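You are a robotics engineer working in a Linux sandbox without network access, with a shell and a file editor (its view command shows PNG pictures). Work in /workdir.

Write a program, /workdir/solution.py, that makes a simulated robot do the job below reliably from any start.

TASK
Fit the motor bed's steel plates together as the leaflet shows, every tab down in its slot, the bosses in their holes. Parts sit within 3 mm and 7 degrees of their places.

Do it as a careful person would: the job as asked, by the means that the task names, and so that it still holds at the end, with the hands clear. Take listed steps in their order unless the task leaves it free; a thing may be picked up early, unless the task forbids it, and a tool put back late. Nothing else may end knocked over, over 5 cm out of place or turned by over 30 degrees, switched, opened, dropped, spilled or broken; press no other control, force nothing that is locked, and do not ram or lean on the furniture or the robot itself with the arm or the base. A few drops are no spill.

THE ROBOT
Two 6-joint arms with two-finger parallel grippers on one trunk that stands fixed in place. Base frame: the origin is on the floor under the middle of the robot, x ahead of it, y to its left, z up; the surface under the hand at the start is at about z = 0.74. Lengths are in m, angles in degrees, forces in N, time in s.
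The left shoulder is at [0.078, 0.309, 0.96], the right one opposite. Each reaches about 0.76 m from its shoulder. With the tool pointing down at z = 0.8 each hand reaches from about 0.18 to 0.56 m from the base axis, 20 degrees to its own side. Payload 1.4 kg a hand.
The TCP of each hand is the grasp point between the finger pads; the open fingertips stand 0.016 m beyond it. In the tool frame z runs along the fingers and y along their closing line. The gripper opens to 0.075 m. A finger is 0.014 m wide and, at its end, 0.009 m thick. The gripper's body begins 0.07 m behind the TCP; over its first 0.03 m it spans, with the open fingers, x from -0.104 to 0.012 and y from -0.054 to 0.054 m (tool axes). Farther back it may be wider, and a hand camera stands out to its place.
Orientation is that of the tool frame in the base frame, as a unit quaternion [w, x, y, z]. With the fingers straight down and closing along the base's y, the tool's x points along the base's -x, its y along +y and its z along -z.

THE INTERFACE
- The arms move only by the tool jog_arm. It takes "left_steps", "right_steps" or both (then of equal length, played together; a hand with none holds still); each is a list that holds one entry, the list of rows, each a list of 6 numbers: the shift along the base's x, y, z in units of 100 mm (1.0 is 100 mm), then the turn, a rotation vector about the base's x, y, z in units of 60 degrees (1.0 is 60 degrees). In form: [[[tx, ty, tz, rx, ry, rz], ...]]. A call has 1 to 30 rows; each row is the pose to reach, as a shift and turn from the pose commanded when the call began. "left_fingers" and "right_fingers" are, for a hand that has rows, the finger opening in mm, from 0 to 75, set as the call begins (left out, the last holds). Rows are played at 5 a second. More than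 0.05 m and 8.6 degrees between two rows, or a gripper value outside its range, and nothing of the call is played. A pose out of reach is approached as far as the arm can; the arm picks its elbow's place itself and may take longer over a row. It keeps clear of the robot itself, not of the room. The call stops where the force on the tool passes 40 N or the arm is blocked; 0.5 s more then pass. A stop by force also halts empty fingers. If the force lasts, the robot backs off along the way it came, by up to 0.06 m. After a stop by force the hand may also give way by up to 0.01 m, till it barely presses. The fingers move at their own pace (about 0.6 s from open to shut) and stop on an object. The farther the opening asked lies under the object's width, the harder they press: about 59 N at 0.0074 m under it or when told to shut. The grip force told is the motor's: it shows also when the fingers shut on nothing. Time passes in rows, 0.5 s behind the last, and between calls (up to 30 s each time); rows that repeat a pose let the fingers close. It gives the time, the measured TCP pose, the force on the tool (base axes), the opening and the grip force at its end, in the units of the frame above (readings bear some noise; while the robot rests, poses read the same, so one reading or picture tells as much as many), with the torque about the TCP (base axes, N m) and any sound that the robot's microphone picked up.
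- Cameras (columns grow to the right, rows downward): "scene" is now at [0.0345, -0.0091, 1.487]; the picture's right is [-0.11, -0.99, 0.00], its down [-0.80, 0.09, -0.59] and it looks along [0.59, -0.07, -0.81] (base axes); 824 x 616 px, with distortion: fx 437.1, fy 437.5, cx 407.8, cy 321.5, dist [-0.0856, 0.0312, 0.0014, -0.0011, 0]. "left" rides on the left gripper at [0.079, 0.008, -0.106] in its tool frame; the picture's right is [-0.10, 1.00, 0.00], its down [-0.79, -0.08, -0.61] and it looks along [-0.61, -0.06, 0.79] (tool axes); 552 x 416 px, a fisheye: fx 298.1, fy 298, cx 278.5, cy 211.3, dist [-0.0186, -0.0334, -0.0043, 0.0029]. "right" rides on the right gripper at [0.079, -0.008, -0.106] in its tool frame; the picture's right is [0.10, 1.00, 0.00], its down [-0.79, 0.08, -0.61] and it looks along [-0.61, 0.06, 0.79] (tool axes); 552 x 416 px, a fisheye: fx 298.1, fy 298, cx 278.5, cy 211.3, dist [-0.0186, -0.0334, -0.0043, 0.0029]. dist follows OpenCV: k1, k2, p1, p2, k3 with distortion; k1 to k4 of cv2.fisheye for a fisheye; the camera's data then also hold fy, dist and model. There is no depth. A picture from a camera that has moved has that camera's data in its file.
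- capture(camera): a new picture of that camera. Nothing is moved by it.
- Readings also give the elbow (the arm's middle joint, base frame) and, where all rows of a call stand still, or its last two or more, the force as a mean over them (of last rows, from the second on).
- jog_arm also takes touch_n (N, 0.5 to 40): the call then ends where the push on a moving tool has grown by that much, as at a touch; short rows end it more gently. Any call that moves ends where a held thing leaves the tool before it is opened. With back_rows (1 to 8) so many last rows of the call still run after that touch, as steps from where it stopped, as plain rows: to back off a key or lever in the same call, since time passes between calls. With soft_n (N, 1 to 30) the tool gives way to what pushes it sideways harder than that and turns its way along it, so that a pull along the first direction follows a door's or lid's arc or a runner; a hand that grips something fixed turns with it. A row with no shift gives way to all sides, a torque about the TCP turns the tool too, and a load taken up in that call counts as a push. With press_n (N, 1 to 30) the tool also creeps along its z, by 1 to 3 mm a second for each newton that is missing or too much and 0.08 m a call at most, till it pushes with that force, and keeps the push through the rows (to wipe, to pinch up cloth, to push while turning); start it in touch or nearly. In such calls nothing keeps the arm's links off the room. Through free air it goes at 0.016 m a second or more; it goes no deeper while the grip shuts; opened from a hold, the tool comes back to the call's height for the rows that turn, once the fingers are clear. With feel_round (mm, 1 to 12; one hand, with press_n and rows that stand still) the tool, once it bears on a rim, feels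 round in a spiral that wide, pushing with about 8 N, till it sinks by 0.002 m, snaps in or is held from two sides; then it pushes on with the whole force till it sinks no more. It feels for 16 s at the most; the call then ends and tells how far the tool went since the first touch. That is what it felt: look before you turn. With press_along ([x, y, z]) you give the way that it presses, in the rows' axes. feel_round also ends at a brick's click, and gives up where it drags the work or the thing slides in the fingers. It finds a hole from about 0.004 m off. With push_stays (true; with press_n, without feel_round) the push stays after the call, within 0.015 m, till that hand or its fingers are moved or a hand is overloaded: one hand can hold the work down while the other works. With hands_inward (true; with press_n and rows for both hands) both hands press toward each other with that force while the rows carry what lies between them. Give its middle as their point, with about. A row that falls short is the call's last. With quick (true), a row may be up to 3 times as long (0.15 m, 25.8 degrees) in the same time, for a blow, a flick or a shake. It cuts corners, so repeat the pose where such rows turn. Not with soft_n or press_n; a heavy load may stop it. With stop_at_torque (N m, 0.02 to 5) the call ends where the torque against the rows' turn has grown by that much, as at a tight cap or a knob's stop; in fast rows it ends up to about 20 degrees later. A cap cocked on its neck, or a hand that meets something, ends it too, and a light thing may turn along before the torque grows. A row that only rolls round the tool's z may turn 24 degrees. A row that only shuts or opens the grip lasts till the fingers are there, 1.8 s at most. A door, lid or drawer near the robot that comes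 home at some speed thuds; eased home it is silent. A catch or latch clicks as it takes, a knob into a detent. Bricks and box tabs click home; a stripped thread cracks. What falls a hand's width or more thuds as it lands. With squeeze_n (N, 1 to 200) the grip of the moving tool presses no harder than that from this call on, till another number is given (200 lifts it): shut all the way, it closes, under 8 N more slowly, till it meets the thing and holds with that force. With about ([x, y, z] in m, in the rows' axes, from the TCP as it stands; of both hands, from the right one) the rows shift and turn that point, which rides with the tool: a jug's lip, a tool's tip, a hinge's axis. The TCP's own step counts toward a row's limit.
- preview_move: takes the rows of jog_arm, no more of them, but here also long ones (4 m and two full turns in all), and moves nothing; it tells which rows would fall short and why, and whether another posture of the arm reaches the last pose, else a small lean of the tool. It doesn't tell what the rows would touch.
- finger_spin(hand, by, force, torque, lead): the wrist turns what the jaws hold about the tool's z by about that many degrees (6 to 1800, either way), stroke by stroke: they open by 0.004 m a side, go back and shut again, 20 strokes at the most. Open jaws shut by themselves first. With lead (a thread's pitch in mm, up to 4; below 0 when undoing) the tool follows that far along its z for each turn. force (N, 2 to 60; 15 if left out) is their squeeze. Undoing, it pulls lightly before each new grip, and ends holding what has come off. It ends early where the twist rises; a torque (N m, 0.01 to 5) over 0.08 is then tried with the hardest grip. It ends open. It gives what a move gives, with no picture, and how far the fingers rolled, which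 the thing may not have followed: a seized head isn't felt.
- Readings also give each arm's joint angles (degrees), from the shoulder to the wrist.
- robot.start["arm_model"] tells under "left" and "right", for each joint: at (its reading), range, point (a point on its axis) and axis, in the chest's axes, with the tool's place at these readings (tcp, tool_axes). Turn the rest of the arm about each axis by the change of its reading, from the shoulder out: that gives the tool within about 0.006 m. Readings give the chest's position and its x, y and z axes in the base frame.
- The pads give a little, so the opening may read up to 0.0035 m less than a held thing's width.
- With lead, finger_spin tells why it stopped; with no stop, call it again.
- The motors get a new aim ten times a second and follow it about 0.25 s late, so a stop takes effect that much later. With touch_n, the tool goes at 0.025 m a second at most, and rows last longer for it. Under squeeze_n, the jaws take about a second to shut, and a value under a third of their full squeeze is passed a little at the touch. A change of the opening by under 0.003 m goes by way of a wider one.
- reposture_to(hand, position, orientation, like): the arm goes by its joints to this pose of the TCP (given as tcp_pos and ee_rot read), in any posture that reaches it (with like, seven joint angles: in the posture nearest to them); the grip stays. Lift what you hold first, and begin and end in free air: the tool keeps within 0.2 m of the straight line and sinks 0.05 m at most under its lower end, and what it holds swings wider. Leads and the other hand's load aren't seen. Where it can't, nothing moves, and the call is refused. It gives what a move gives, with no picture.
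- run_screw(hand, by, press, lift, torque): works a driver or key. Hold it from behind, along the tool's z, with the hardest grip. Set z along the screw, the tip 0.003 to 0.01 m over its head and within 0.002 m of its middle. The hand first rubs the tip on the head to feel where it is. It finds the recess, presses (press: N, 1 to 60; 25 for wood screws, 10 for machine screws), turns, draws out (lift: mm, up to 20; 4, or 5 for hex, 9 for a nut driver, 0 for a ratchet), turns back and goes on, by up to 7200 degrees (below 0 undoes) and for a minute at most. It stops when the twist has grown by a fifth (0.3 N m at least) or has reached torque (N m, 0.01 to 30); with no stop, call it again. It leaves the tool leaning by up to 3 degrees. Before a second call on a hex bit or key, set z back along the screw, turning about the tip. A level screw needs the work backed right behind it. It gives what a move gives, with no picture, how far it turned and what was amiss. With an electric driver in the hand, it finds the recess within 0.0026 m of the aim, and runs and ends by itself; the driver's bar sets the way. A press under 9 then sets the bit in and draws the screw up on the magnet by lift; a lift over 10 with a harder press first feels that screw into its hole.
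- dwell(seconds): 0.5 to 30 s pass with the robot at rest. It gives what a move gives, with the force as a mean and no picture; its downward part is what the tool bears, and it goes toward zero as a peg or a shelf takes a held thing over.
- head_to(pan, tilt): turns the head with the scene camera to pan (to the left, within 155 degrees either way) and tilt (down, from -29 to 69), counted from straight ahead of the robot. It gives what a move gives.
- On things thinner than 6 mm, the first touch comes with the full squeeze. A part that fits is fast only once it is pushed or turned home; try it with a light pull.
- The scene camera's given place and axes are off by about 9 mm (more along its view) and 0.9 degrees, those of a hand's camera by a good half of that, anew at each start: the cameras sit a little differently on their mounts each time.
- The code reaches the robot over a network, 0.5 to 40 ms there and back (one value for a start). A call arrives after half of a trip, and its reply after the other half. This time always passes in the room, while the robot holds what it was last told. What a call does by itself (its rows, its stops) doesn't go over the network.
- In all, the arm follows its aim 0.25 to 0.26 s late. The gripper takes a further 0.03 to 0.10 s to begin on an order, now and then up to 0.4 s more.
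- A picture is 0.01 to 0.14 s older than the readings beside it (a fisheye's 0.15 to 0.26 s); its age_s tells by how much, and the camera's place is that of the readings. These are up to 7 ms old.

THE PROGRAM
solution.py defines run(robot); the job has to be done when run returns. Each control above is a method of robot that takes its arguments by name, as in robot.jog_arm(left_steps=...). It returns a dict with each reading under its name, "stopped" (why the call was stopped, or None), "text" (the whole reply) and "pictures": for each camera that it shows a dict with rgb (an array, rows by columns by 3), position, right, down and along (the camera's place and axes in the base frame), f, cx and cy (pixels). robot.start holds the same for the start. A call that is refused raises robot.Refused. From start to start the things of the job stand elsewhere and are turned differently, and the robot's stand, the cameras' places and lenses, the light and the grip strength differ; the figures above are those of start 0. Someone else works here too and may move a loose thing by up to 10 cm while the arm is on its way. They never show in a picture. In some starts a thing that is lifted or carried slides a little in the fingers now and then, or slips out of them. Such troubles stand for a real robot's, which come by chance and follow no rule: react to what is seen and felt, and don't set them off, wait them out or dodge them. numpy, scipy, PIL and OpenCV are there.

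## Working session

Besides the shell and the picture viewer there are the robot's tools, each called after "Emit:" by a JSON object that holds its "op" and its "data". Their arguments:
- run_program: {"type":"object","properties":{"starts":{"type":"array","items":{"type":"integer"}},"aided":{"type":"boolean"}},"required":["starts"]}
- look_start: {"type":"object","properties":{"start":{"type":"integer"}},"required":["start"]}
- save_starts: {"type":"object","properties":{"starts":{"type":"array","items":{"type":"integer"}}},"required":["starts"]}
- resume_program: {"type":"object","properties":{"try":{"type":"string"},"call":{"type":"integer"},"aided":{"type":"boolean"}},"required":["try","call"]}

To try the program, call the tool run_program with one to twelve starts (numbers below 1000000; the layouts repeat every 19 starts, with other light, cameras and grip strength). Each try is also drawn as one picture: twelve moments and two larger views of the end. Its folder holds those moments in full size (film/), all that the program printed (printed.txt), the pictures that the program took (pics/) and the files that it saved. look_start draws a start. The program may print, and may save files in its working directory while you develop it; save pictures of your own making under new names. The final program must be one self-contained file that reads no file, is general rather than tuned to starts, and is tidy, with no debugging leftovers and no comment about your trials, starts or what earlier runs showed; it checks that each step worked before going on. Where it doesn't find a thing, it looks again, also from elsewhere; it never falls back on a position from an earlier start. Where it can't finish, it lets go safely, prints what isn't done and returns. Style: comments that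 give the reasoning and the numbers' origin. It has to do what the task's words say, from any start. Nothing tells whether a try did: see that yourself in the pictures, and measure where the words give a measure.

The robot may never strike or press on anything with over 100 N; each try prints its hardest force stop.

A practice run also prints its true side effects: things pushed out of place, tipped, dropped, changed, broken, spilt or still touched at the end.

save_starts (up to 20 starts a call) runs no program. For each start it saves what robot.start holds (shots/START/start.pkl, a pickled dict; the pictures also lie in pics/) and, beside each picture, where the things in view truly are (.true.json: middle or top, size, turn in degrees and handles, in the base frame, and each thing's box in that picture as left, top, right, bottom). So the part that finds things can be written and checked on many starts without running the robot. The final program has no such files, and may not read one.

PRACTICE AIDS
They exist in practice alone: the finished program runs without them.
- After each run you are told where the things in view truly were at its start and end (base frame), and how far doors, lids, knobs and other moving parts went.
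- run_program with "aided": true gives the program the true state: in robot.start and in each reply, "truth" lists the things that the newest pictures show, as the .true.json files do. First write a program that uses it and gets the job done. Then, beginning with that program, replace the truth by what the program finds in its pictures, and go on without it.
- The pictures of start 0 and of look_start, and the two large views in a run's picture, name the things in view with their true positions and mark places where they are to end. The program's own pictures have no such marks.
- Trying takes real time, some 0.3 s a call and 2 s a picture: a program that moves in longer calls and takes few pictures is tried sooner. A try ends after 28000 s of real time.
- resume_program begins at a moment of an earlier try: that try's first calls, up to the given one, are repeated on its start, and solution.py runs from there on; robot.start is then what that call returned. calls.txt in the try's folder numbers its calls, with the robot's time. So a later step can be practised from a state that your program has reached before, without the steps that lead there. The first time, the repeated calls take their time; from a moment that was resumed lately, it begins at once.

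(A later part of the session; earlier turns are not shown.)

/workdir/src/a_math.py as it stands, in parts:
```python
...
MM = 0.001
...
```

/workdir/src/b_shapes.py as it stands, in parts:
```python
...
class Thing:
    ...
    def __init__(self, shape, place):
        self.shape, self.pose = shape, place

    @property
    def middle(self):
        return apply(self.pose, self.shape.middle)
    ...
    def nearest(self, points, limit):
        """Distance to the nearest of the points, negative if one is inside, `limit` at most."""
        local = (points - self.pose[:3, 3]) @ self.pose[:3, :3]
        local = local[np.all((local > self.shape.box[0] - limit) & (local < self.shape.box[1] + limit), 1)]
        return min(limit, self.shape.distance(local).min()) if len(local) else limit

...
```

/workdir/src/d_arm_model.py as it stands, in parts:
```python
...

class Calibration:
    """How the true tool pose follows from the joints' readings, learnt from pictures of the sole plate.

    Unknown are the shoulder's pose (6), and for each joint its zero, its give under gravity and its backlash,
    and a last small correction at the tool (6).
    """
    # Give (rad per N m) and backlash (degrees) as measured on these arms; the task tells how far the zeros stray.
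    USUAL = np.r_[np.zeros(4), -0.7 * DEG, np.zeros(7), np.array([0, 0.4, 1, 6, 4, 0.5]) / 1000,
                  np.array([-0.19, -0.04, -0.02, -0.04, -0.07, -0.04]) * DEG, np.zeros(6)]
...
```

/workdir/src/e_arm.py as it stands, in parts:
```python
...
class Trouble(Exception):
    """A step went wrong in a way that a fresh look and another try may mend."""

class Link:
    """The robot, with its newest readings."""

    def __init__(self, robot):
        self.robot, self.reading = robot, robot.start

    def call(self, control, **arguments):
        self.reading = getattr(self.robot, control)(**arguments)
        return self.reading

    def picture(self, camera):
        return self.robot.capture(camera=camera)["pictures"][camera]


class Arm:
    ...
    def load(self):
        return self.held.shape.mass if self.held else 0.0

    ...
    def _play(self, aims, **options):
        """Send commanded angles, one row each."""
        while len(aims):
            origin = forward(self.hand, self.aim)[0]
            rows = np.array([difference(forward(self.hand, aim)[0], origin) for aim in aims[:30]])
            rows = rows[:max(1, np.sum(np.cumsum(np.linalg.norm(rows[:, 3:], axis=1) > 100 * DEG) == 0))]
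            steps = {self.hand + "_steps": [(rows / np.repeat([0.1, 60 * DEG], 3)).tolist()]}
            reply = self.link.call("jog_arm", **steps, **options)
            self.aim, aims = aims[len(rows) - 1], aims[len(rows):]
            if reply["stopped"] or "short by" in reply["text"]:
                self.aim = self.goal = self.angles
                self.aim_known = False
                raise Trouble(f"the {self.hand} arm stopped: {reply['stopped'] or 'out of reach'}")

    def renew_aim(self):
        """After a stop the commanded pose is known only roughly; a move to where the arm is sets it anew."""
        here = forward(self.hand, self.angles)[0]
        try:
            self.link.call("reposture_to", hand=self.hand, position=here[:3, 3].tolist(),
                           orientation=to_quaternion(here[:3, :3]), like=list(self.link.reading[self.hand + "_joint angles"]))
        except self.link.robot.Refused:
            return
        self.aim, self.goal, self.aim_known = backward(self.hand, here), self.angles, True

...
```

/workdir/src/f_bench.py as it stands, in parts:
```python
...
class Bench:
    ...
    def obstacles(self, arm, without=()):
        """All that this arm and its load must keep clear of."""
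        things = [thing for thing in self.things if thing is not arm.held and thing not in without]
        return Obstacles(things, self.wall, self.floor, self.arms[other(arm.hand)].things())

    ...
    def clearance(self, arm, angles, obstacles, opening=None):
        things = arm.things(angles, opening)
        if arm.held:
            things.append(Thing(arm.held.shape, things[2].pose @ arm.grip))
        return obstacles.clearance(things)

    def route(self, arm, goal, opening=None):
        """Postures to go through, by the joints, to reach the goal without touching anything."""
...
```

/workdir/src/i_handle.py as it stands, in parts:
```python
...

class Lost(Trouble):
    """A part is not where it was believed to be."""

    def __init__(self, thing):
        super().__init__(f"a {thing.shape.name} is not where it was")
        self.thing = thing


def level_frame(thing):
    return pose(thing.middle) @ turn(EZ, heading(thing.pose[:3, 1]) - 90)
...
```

View /workdir/v/mapa.png

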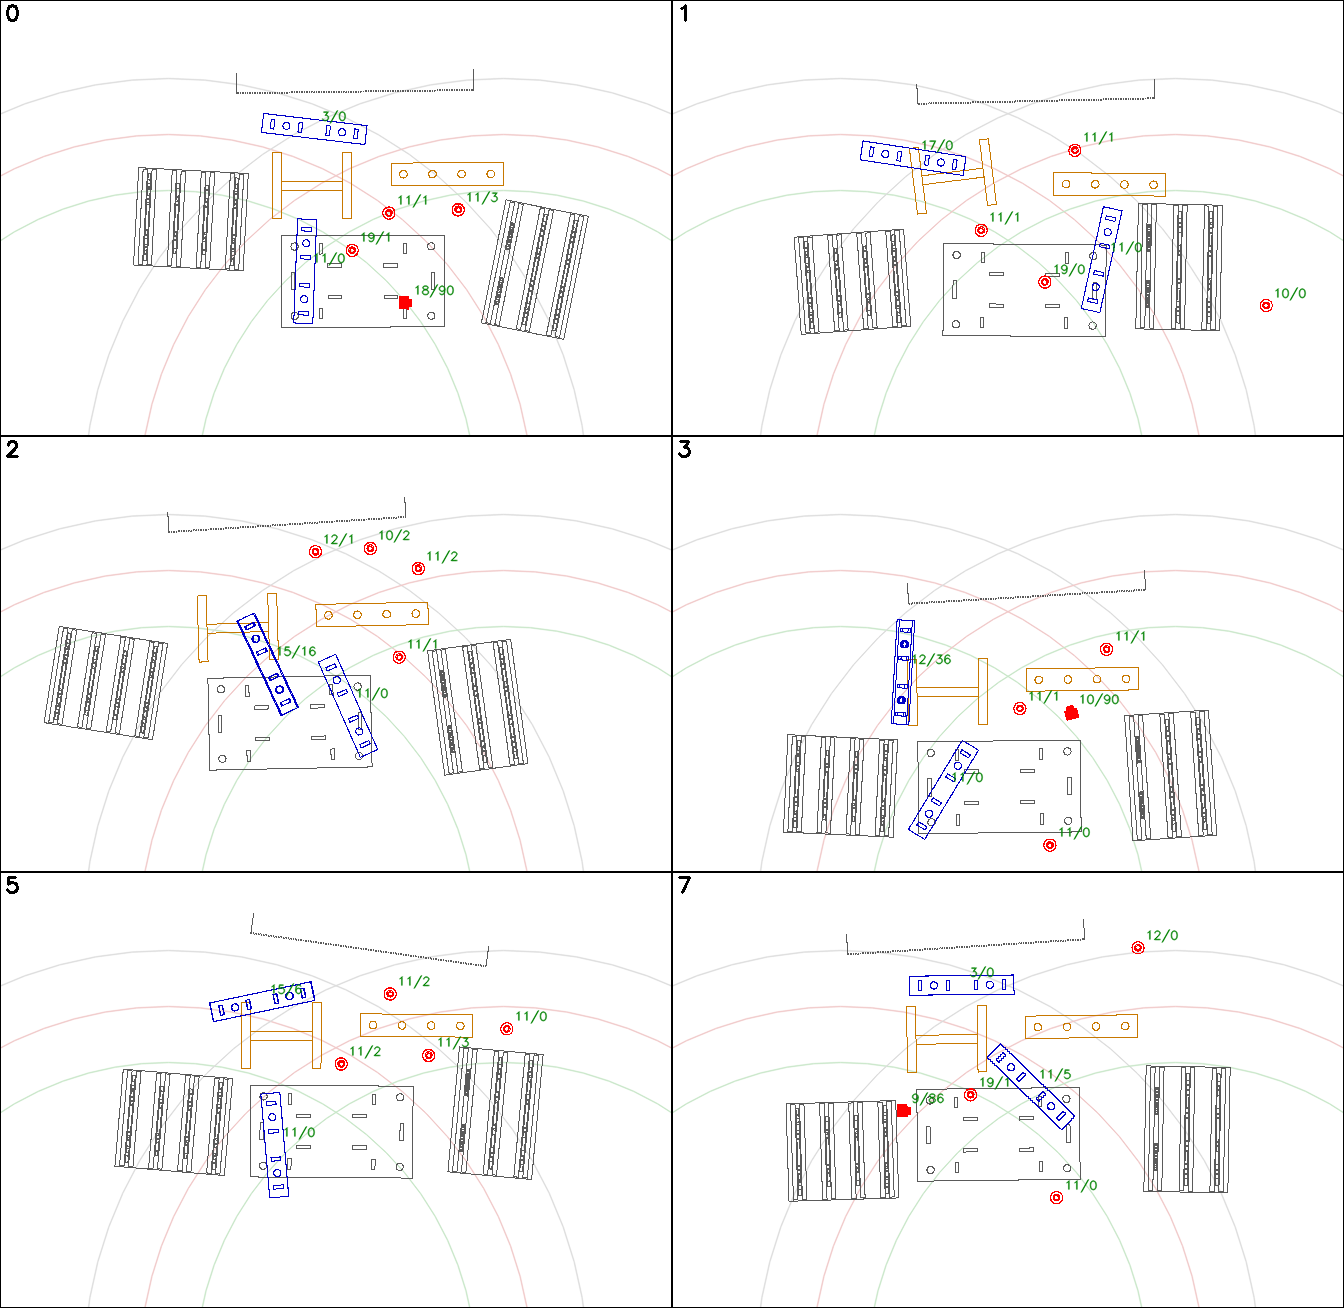

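View /workdir/v/mapb.png

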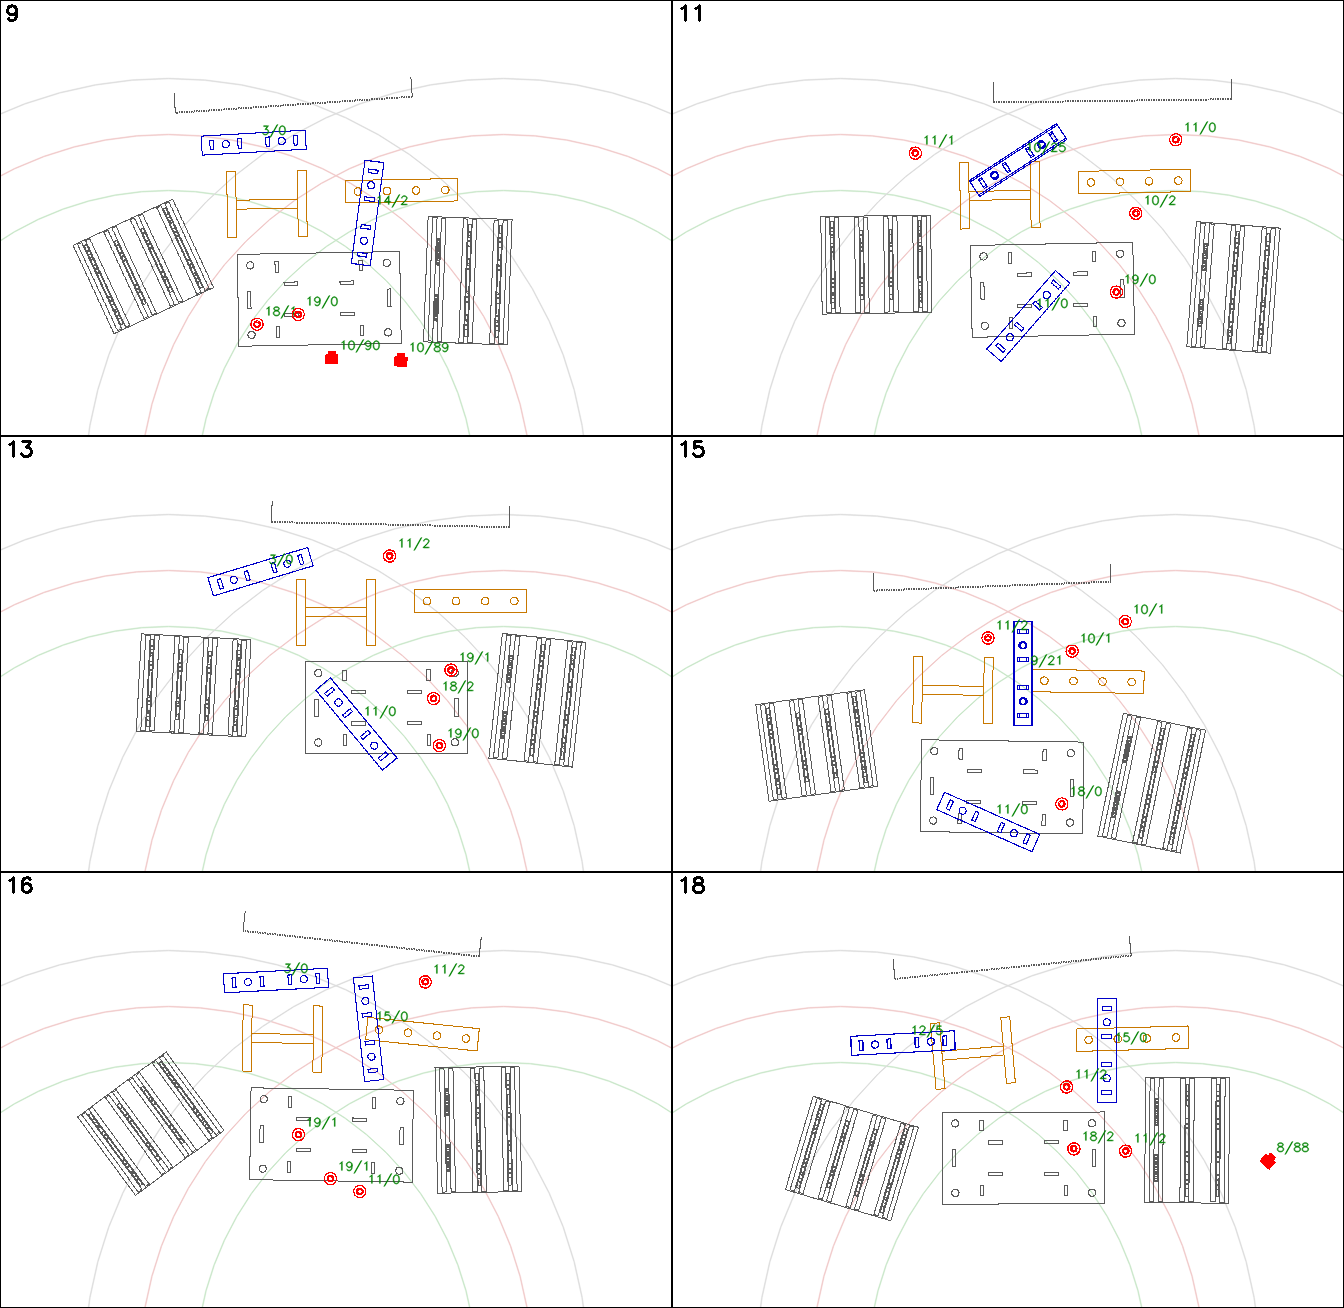

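View /workdir/start0/pics/000_scene.png

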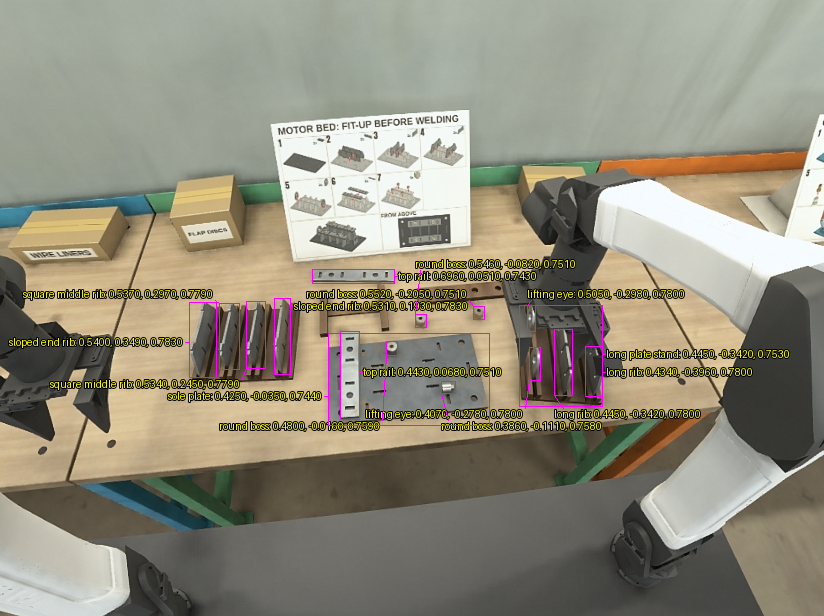

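```bash
cd /workdir && python3 - <<'E'
import pickle,glob
for d in sorted(glob.glob('runs/0*')):
    try: L=pickle.load(open(d+'/log.pkl','rb'))
    except Exception as e: continue
    for i,(n,kw,r) in enumerate(L):
        if r.get('stopped') or 'refused' in r or 'sound' in r.get('text','') and 'none' not in r.get('text','').split('sound')[1][:20]:
            print(d,i,n,r.get('stopped'),r.get('refused','')[:100], [l for l in r.get('text','').split('\n') if 'sound' in l.lower()], r.get('time'))
E
python3 - <<'E'
import pickle
L=pickle.load(open('/workdir/runs/016_start8/log.pkl','rb'))
for i,(n,kw,r) in enumerate(L):
    if r.get('stopped'): print(r['text']); print(r.keys()); break
E
```

```text
runs/004_start0 218 jog_arm stopped in row 2 (right hand): the force on the tool changed by as much as was asked; the commanded pose now lies on the row's line, as far along as the tool got  [] 187.8
runs/007_start0 65 jog_arm stopped in row 8 (left hand): the held thing left the tool; the commanded pose is now the measured one  [] 105.9
runs/012_start1 48 jog_arm None row 2 steps farther than a row can; nothing moved [] None
runs/016_start8 76 jog_arm stopped in row 10 (right hand): the held thing left the tool; the commanded pose is now the measured one  [] 207.8
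time: 207.8
left_tcp_pos: [0.2188, 0.5494, 0.9609]
left_ee_rot: [0.083, -0.26, 0.962, 0.022]
left_ft_force: [0.6, -0.2, -0.1]
left_moment: [0.0, -0.02, 0.02]
left_gripper_width: 0.031
left_grip_force: 0.1
left_joint angles: [-56.3, 5.6, 0.0, 102.1, 63.4, 85.6, -25.6]
left_elbow: [0.0829, 0.3364, 1.2213]
right_tcp_pos: [0.4196, -0.2266, 0.8944]
right_ee_rot: [0.08, -0.216, 0.972, 0.04]
right_ft_force: [2.6, 0.8, -0.2]
right_moment: [-0.02, -0.03, 0.01]
right_gripper_width: 0.0001
right_grip_force: 34.4
right_joint angles: [11.0, 23.9, 0.0, 94.2, 52.8, 85.2, -13.6]
right_elbow: [0.1849, -0.2762, 1.2016]
right joints allow a turn about the tool's z of: [130.0, -110.0]
chest position: [-0.0002, -0.0, 0.9601]
chest axes: [[1.0, 0.0, 0.0], [0.0, 1.0, 0.0], [0.0, 0.0, 1.0]]
head pan, tilt: [0.0, 58.0]
stopped in row 10 (right hand): the held thing left the tool; the commanded pose is now the measured one
dict_keys(['stopped', 'text', 'time', 'left_tcp_pos', 'left_ee_rot', 'left_ft_force', 'left_moment', 'left_gripper_width', 'left_grip_force', 'left_joint angles', 'left_elbow', 'right_tcp_pos', 'right_ee_rot', 'right_ft_force', 'right_moment', 'right_gripper_width', 'right_grip_force', 'right_joint angles', 'right_elbow', "right joints allow a turn about the tool's z of", 'chest position', 'chest axes', 'head pan, tilt', 'stopped in row 10 (right hand)', 'pictures'])
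```

```bash
cd /workdir && cat runs/020_start12/trace.txt | cut -c1-170 | grep -v '^[0-9]*     ' | tail -130
```

```text
205 let go, spring [0.97 0.39 0.52 0.08 0.00 0.05]
208 FITTED sloped end rib [-0.14 0.28 -0.11 0.34 -0.10 0.13] 0.75 353
208 checkpoint 206 t 527.40 wall 330 cpu 29
208 PLAN sloped end rib left 1.26 [9.42 0.00 -54.43 0.00 -20.00 0.00]
212 check sloped end rib [0.78 -0.29 0.06 0.11 -0.53 0.12] 0.76 178
214 take left sloped end rib miss [-1.41 -0.31 -0.56 -0.39 0.17 0.41]
216 width 4.60
217 watch (70 -50 0 0.30) 168.57
223 held (1 1) [-0.59 0.04 -0.71 0.00 0.35 0.05] 0.70 368 sd [0.09 0.12 0.14 0.00 0.11 0.14] drift [-0.47 -0.29 -0.26 -0.30 0.04 -0.27]
223   high [-0.84 -0.22 67.96 -0.30 0.41 -0.40] goal [0.000 0.000 0.000]
230 held (1 1) [-0.06 -0.04 0.02 -0.00 -0.04 0.01] 0.69 365 sd [0.09 0.12 0.14 0.00 0.11 0.13] drift [-0.09 0.43 -0.55 -0.26 0.07 -0.17]
230   seen [-0.31 1.61 58.64 0.10 0.02 0.13]
231   press [-0.000 -0.000 -0.000] -> [0.03 -1.22 43.38 -0.06 -0.08 -0.06]
232   press [-0.000 -0.000 -0.000] -> [-0.42 -1.13 27.66 -0.25 -0.20 0.03]
233   press [-0.000 -0.000 -0.000] -> [-0.71 0.43 10.82 0.07 -0.17 -0.04]
234   press [-0.00 -0.00 -4.00] -> [-1.81 0.68 6.32 0.53 -0.13 -0.16]
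235   press [-0.00 -0.00 -6.00] -> [-1.28 0.68 -0.60 0.47 0.13 -0.04]
237 let go, spring [0.49 -0.00 -0.09 0.04 -0.05 0.02]
240 FITTED sloped end rib [-0.15 0.49 -0.75 -0.53 0.15 -0.11] 0.71 296
240 checkpoint 238 t 605.10 wall 451 cpu 37
240 PLAN lifting eye right 0.42 [0.00 0.00 -49.00 0.00 0.00 0.00]
243 check lifting eye [0.23 -0.34 0.16 -0.02 -0.08 0.12] 0.64 107
245 take right lifting eye miss [0.14 -0.63 0.76 0.06 0.01 -0.01]
247 width 4.00
248 watch (70 -30 0 0.36) 62.45
254 held (1 1) [-0.72 -0.23 -0.37 -0.00 0.26 0.01] 0.73 164 sd [0.48 0.15 0.36 0.00 0.84 0.35] drift [0.05 -0.24 0.28 -0.10 0.05 0.01]
254   high [1.34 -0.81 19.04 -0.15 0.55 -0.16] goal [0.000 0.000 0.000]
256   hover want [0.64 0.36 11.15 6.00 -4.00 0.00] read [0.64 0.40 10.91 5.84 -4.04 0.04]
258 held (1 1) [0.03 0.01 -0.05 0.00 0.02 0.07] 0.69 144 sd [0.25 0.15 0.29 0.00 0.42 0.36] drift [0.03 -0.16 0.15 -0.08 0.03 0.14]
258   seen [0.57 0.48 10.84 5.86 -4.03 0.10]
259   press [0.00 0.00 -3.50] -> [-0.17 -0.40 8.17 5.78 -4.11 -0.00]
260   press [-3.50 -3.50 -3.50] -> [-4.31 -4.79 7.35 5.05 -3.57 0.05]
261   press [-3.50 -3.50 -6.30] -> [-3.37 -5.81 7.30 5.23 -3.79 -0.00]
262   press [-3.50 -3.50 -6.30] -> [-3.23 -5.71 7.10 5.12 -3.46 -0.15]
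263   press [-3.50 -3.50 -6.30] -> [-3.22 -5.79 7.04 5.14 -3.61 -0.00]
263   stuck
265 held (1 1) [0.18 0.23 0.20 -0.00 -0.43 0.13] 0.72 142 sd [0.48 0.15 0.38 0.00 0.92 0.36] drift [1.62 2.60 0.56 0.49 -0.32 0.08]
265   seen [-0.89 -2.16 7.41 5.74 -4.40 -0.20]
270 held (1 1) [0.07 -0.21 -0.22 0.00 -0.20 0.07] 0.71 169 sd [0.47 0.15 0.35 0.00 0.84 0.35] drift [0.35 -0.11 0.08 0.03 0.02 -0.03]
270   high [-1.27 -3.41 18.90 -0.45 0.12 -0.11] goal [0.000 0.000 0.000]
275   hover want [0.64 0.36 11.15 6.00 -4.00 0.00] read [0.44 0.14 11.10 6.09 -3.98 0.14]
277 held (1 1) [0.08 -0.15 0.07 -0.00 0.17 0.04] 0.69 144 sd [0.25 0.15 0.29 0.00 0.42 0.36] drift [-0.28 0.00 -0.10 -0.12 0.03 0.08]
277   seen [-0.47 -0.03 10.79 5.92 -3.79 0.23]
278   press [0.00 0.00 -3.50] -> [-1.08 -0.49 6.41 5.87 -3.92 -0.05]
279   press [-3.50 -3.50 -3.50] -> [-3.36 -4.49 4.93 5.58 -3.58 -0.17]
280   press [-3.50 -3.50 -6.30] -> [-2.52 -5.13 1.41 5.43 -3.55 -0.45]
281   press [-0.00 -0.00 -4.00] -> [0.01 -0.95 -0.28 0.30 0.01 -0.30]
283 let go, spring [0.31 -0.32 0.21 0.12 -0.01 -0.14]
286 FITTED lifting eye [0.05 -0.73 -0.05 -0.31 0.23 0.04] 0.72 225
286 checkpoint 284 t 707.50 wall 595 cpu 46
286 PLAN lifting eye right 0.48 [1.74 0.00 -49.97 0.00 -10.00 0.00]
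290 check lifting eye [0.26 -0.45 -0.11 -0.99 -0.07 -0.58] 0.67 116
292 take right lifting eye miss [-0.55 0.68 -0.14 -0.04 -0.05 -0.06]
294 width 3.70
295 watch (70 -50 0 0.30) 84.26
302 held (1 1) [-0.82 -0.12 -1.19 0.00 -0.06 -0.03] 0.72 222 sd [0.31 0.16 0.20 0.00 0.56 0.34] drift [0.05 -0.57 0.45 0.02 0.02 -0.00]
302   high [0.43 -0.81 20.45 -0.24 -0.00 0.12] goal [0.000 0.000 0.000]
307   hover want [0.64 0.36 11.15 6.00 -4.00 0.00] read [-0.18 -1.12 11.34 5.81 -3.87 0.17]
309 held (1 1) [0.12 0.03 -0.11 0.00 0.08 -0.21] 0.71 223 sd [0.21 0.16 0.19 0.00 0.35 0.35] drift [0.15 -0.22 0.46 -0.03 0.00 0.11]
309   seen [-0.23 -0.84 11.49 5.72 -3.81 0.49]
310   press [0.00 0.00 -3.50] -> [-0.17 -1.42 2.53 5.80 -3.78 -0.43]
311   press [-0.00 -0.00 -4.00] -> [0.44 -0.55 -0.12 0.27 0.05 -0.47]
313 let go, spring [1.51 0.28 -0.35 0.28 -0.08 -0.09]
316 FITTED lifting eye [-0.22 -0.17 0.17 -0.37 0.69 -0.41] 0.72 289
316 checkpoint 314 t 783.10 wall 710 cpu 57
316 PLAN top rail left 1.89 [3.42 0.00 -14.43 0.00 -20.00 0.00]
320 check top rail [0.44 -0.61 -1.07 0.19 -0.18 0.15] 0.89 295
322 take left top rail miss [0.26 -0.96 0.43 -0.01 -0.09 0.08]
324 width 33.40
325 watch (90 -30 0 0.36) 139.93
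331 held (1 1) [-0.22 -0.24 -1.98 0.00 -0.09 0.18] 0.80 587 sd [0.05 0.06 0.11 0.00 0.08 0.06] drift [0.90 -0.26 -0.61 0.08 0.22 0.01]
331   high [0.82 1.31 18.42 -0.35 2.88 -0.14] goal [-0.676 -0.322 -0.020]
338 held (1 1) [0.02 -0.02 -0.01 0.00 0.00 0.05] 0.82 584 sd [0.05 0.06 0.10 0.00 0.08 0.06] drift [0.64 -0.34 -0.54 0.09 0.18 -0.07]
338   seen [0.30 0.34 14.17 0.20 2.99 -0.03]
339   press [-0.00 -0.00 -4.00] -> [-1.51 -2.41 4.46 -0.20 1.17 0.14]
340   press [-0.00 -0.00 -6.00] -> [-1.49 -2.06 4.59 -0.72 1.94 0.02]
341   press [-0.83 -1.44 -6.00] -> [-0.56 -2.51 -0.89 -0.31 2.20 0.02]
343 let go, spring [0.88 -0.20 0.37 -0.19 -0.35 0.13]
346 FITTED top rail [-0.40 0.12 -0.40 1.49 -0.04 -0.09] 0.72 507
346 checkpoint 344 t 864.30 wall 809 cpu 68
346 PLAN top rail right 11.87 [-48.26 0.00 -13.97 0.00 -10.00 0.00]
351 check top rail [3.18 0.03 -0.55 0.17 0.01 -0.21] 0.83 278
353 take right top rail miss [-1.36 -1.02 1.01 -0.10 0.03 -0.32]
355 width 33.70
357 watch (90 -50 -30 0.36) 91.39
364 held (1 1) [0.73 -0.05 -0.80 -0.00 -0.78 -0.22] 0.73 474 sd [0.07 0.08 0.11 0.00 0.10 0.07] drift [-0.75 0.65 -0.04 -0.14 -0.14 -0.05]
364   high [-0.04 -0.33 18.59 -0.21 2.23 0.30] goal [0.450 -0.043 -0.135]
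371 held (1 1) [0.02 0.04 0.09 0.00 -0.22 -0.03] 0.76 477 sd [0.07 0.07 0.11 0.00 0.10 0.07] drift [0.16 -0.15 0.21 -0.10 -0.09 -0.12]
371   seen [-0.93 0.36 13.20 0.22 2.81 0.07]
372   press [-0.00 -0.00 -4.00] -> [2.98 0.95 5.04 -0.17 -0.42 0.41]
373   press [-0.00 -0.00 -6.00] -> [3.73 0.39 6.32 0.56 1.04 0.12]
374   press [-0.83 -1.44 -6.00] -> [4.82 -4.17 6.79 -0.81 1.57 -0.11]
375   press [-1.67 -2.89 -6.00] -> [4.95 -6.72 7.01 -1.00 1.87 0.00]
376   press [-2.50 -4.33 -6.00] -> [-13.19 -7.57 9.66 -1.06 5.39 -0.82]
376   stuck
378 held (1 1) [1.06 0.01 -0.28 0.00 -5.62 -0.05] 0.80 466 sd [0.08 0.07 0.11 0.00 0.11 0.07] drift [-2.24 -0.01 1.01 -0.24 -0.06 0.02]
378   seen [-12.96 -5.32 6.02 -1.12 -0.08 -0.57]
383 held (1 1) [0.08 -0.05 -0.13 -0.00 -0.06 0.05] 0.79 479 sd [0.07 0.07 0.11 0.00 0.11 0.07] drift [-0.09 0.91 0.33 -0.00 -0.19 -0.10]
383   high [1.44 -1.96 18.34 -0.23 2.74 -0.25] goal [0.450 -0.043 -0.135]
388 held (1 1) [0.05 0.03 -0.09 0.00 0.04 -0.05] 0.79 482 sd [0.07 0.07 0.11 0.00 0.11 0.07] drift [0.20 0.77 0.27 0.02 -0.11 -0.05]
388   seen [0.39 -0.48 13.62 0.16 2.94 0.23]
389   press [-0.00 -0.00 -4.00] -> [4.67 -0.18 4.87 -0.16 -0.55 0.50]
390   press [-0.00 -0.00 -6.00] -> [5.58 0.30 5.64 0.31 0.46 0.03]
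391   press [-0.83 -1.44 -6.00] -> [5.14 -3.64 6.39 -0.59 1.13 -0.01]
392   press [-1.67 -2.89 -6.00] -> [-0.57 -1.90 1.70 -0.09 2.96 -0.24]
393   press [-0.00 -0.00 -4.00] -> [0.08 0.22 -0.44 -0.26 0.33 0.17]
395 let go, spring [-1.21 -0.89 0.05 -0.31 0.02 0.08]
398 FITTED top rail [-0.52 0.41 -0.23 -0.14 0.01 0.29] 0.82 454
398 checkpoint 396 t 1011.20 wall 1065 cpu 85
398 PLAN round boss right 0.75 [0.00 0.00 -10.50 0.00 0.00 0.00]
402 check round boss [0.83 -0.89 -0.22 -0.05 -0.04 -0.00] 0.79 110
404 take right round boss miss [-0.12 -1.80 0.04 0.18 -0.07 -0.02]
406 width 20.50
408 watch (30 -50 -30 0.36) 30.46
413 held (1 1) [0.25 -0.26 0.33 -0.00 -1.80 0.01] 0.76 141 sd [0.27 0.12 0.34 0.00 0.68 0.40] drift [-0.44 0.76 0.25 -0.04 0.13 0.14]
413   high [-1.00 -1.39 18.47 -0.15 -1.90 0.07] goal [-1.04 0.13 -0.31]
417   hover want [0.16 -1.13 9.76 8.91 1.29 0.00] read [0.39 -0.93 10.03 8.90 1.33 -0.04]
419 held (1 1) [0.02 0.04 -0.04 0.00 -0.03 -0.00] 0.66 140 sd [0.21 0.13 0.26 0.00 0.41 0.40] drift [-0.10 0.08 0.41 -0.09 0.13 0.08]
419   seen [1.12 -0.97 10.25 8.86 1.24 -0.10]
420   press [0.00 0.00 -3.50] -> [1.23 -3.09 1.29 8.40 1.04 -0.24]
421   press [-0.00 -0.00 -4.00] -> [0.64 -0.76 -0.20 -0.55 -0.23 -0.12]
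423 let go, spring [0.51 -0.83 0.71 0.19 0.00 0.00]
426 FITTED round boss [0.22 -0.71 0.07 0.31 -1.65 -0.01] 0.82 170
426 checkpoint 424 t 1085.50 wall 1154 cpu 98
426 PLAN round boss right 1.01 [2.59 0.00 -11.77 0.00 -15.00 0.00]
429 check round boss [-0.32 0.72 -0.51 0.36 -0.30 0.00] 0.59 120
431 take right round boss miss [-1.07 -0.93 0.77 0.05 0.16 -0.07]
433 width 20.50
434 watch (10 -50 -30 0.36) 25.92
435 TROUBLE the left arm stopped: out of reach
```

```bash
cd /workdir && python3 - <<'E'
import re
def sub(f,a,b,n=1):
    s=open(f).read(); assert s.count(a)>=1,(f,a); open(f,'w').write(s.replace(a,b) if n==0 else s.replace(a,b,n))
f='src/e_arm.py'
sub(f,'''class Link:''','''class Lost(Trouble):
    """A thing is not where it was believed to be. Its pose is the best guess of where to look for it."""

    def __init__(self, thing, how="is not where it was"):
        super().__init__(f"the {thing.shape.name} {how}")
        self.thing = thing


class Link:''')
sub(f,'''            if reply["stopped"] or "short by" in reply["text"]:
                self.aim = self.goal = self.angles
                self.aim_known = False
                raise Trouble(f"the {self.hand} arm stopped: {reply['stopped'] or 'out of reach'}")
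''','''            if reply["stopped"] or "short by" in reply["text"]:
                self.aim = self.goal = self.angles
                self.aim_known = False
                self.check_hold()
                raise Trouble(f"the {self.hand} arm: {reply['stopped'] or 'the pose is out of reach'}")
            self.check_hold()

    def check_hold(self):
        if self.held and (self.opening < 2 * MM or "left the tool" in (self.link.reading.get("stopped") or "")):
            thing, self.held = self.held, None
            thing.pose = self.tool @ self.grip
            self.goal = self.angles
            raise Lost(thing, "slipped out of the fingers")
''')
f='src/d_arm_model.py'
sub(f,'''class Calibration:''','''def own_gap(things):
    """Between the hand and its own upper arm, beyond the 10 mm that the robot insists on."""
    _, _, palm, camera, upper_arm, *_ = things
    return min(upper_arm.nearest(part.probes, 0.05) for part in (palm, camera)) - 10 * MM


class Calibration:''')
f='src/f_bench.py'
sub(f,'''        return obstacles.clearance(things)

    def route''','''        return min(obstacles.clearance(things), own_gap(things))

    def route''')
f='src/b_shapes.py'
sub(f,'''        self.shape, self.pose = shape, place
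''','''        self.shape, self.pose = shape, place
        self.home = None          # of a part that is fitted: its pose by the leaflet
        self.tried = []           # the ways in which it has been taken up
''')
E
sed -i 's/^/ /' /dev/null; grep -n "ENTRY = " src/*.py; cat t16.py
```

```text
src/h_plan.py:10:ENTRY = {LONG_RIB: 7.4 * MM, MIDDLE_RIB: 56 * MM, END_RIB: 56 * MM, EYE: 7.4 * MM, RAIL: 6.5 * MM, BOSS: 6.5 * MM}
src/j_fit.py:8:ENTRY = {LONG_RIB: 7.4 * MM, MIDDLE_RIB: 56 * MM, END_RIB: 56 * MM, EYE: 7.4 * MM, RAIL: 6.5 * MM, BOSS: 6.5 * MM}
exec(open('dev.py').read())
def aligned(s,K):
    T=truth(s); L=[t for t in T if t['name']=='square middle rib']; F=np.array([t.middle for t in K if t.shape is MIDDLE_RIB]); L2=[t for t in T if t['name']=='long rib']; F2=np.array([t.middle for t in K if t.shape is LONG_RIB])
    R=K[0].pose@turn(EZ,0 if K[0].pose[0,0]>0 else 180); X=pose(axes=R[:3,:3])
    X[:3,3]=(F.mean(0)+F2.mean(0))/2-apply(X,(np.mean([t['centre'] for t in L],0)+np.mean([t['centre'] for t in L2],0))/2); X[2,3]=0
    for t in T: t['p']=apply(X,np.array(t['centre']))
    return T
if __name__=='__main__':
  for s in map(int,sys.argv[1:]):
    sole,views=survey_data(s); t0=time.time(); em=EdgeMap(views); K=known_data(s); T=aligned(s,K); x,y=sole.pose[:2,3]
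    out=[]; L=find_leaflet(views[0],sole); K.append(L)
    for shape,n,f in ((RAIL,2,find_rails),(BOSS,4,find_bosses)):
        F=f(views,K,n,((.16,-.6),(L.pose[0,3]+.02,.6))); K=K+[t for m,t in F[:n]]
        for i,(m,r) in enumerate(F[:n+2]):
            t=min([t for t in T if t['name']==shape.name],key=lambda t:np.linalg.norm(t['p']-r.middle)); d=np.linalg.norm(r.middle-t['p'])*1000
            out.append('%s%.2f:%.0fmm,%.0f/%d'%('(' if i==n else '',m,d,angle_between(r.pose[:3,2],EZ),t['tilt']))
        out.append('%.0fs |'%(time.time()-t0))
    print(s,*out)
    pickle.dump([(t.shape.name,t.pose) for t in K],open('v/all%d.pkl'%s,'wb'))sed: couldn't edit /dev/null: not a regular file
```

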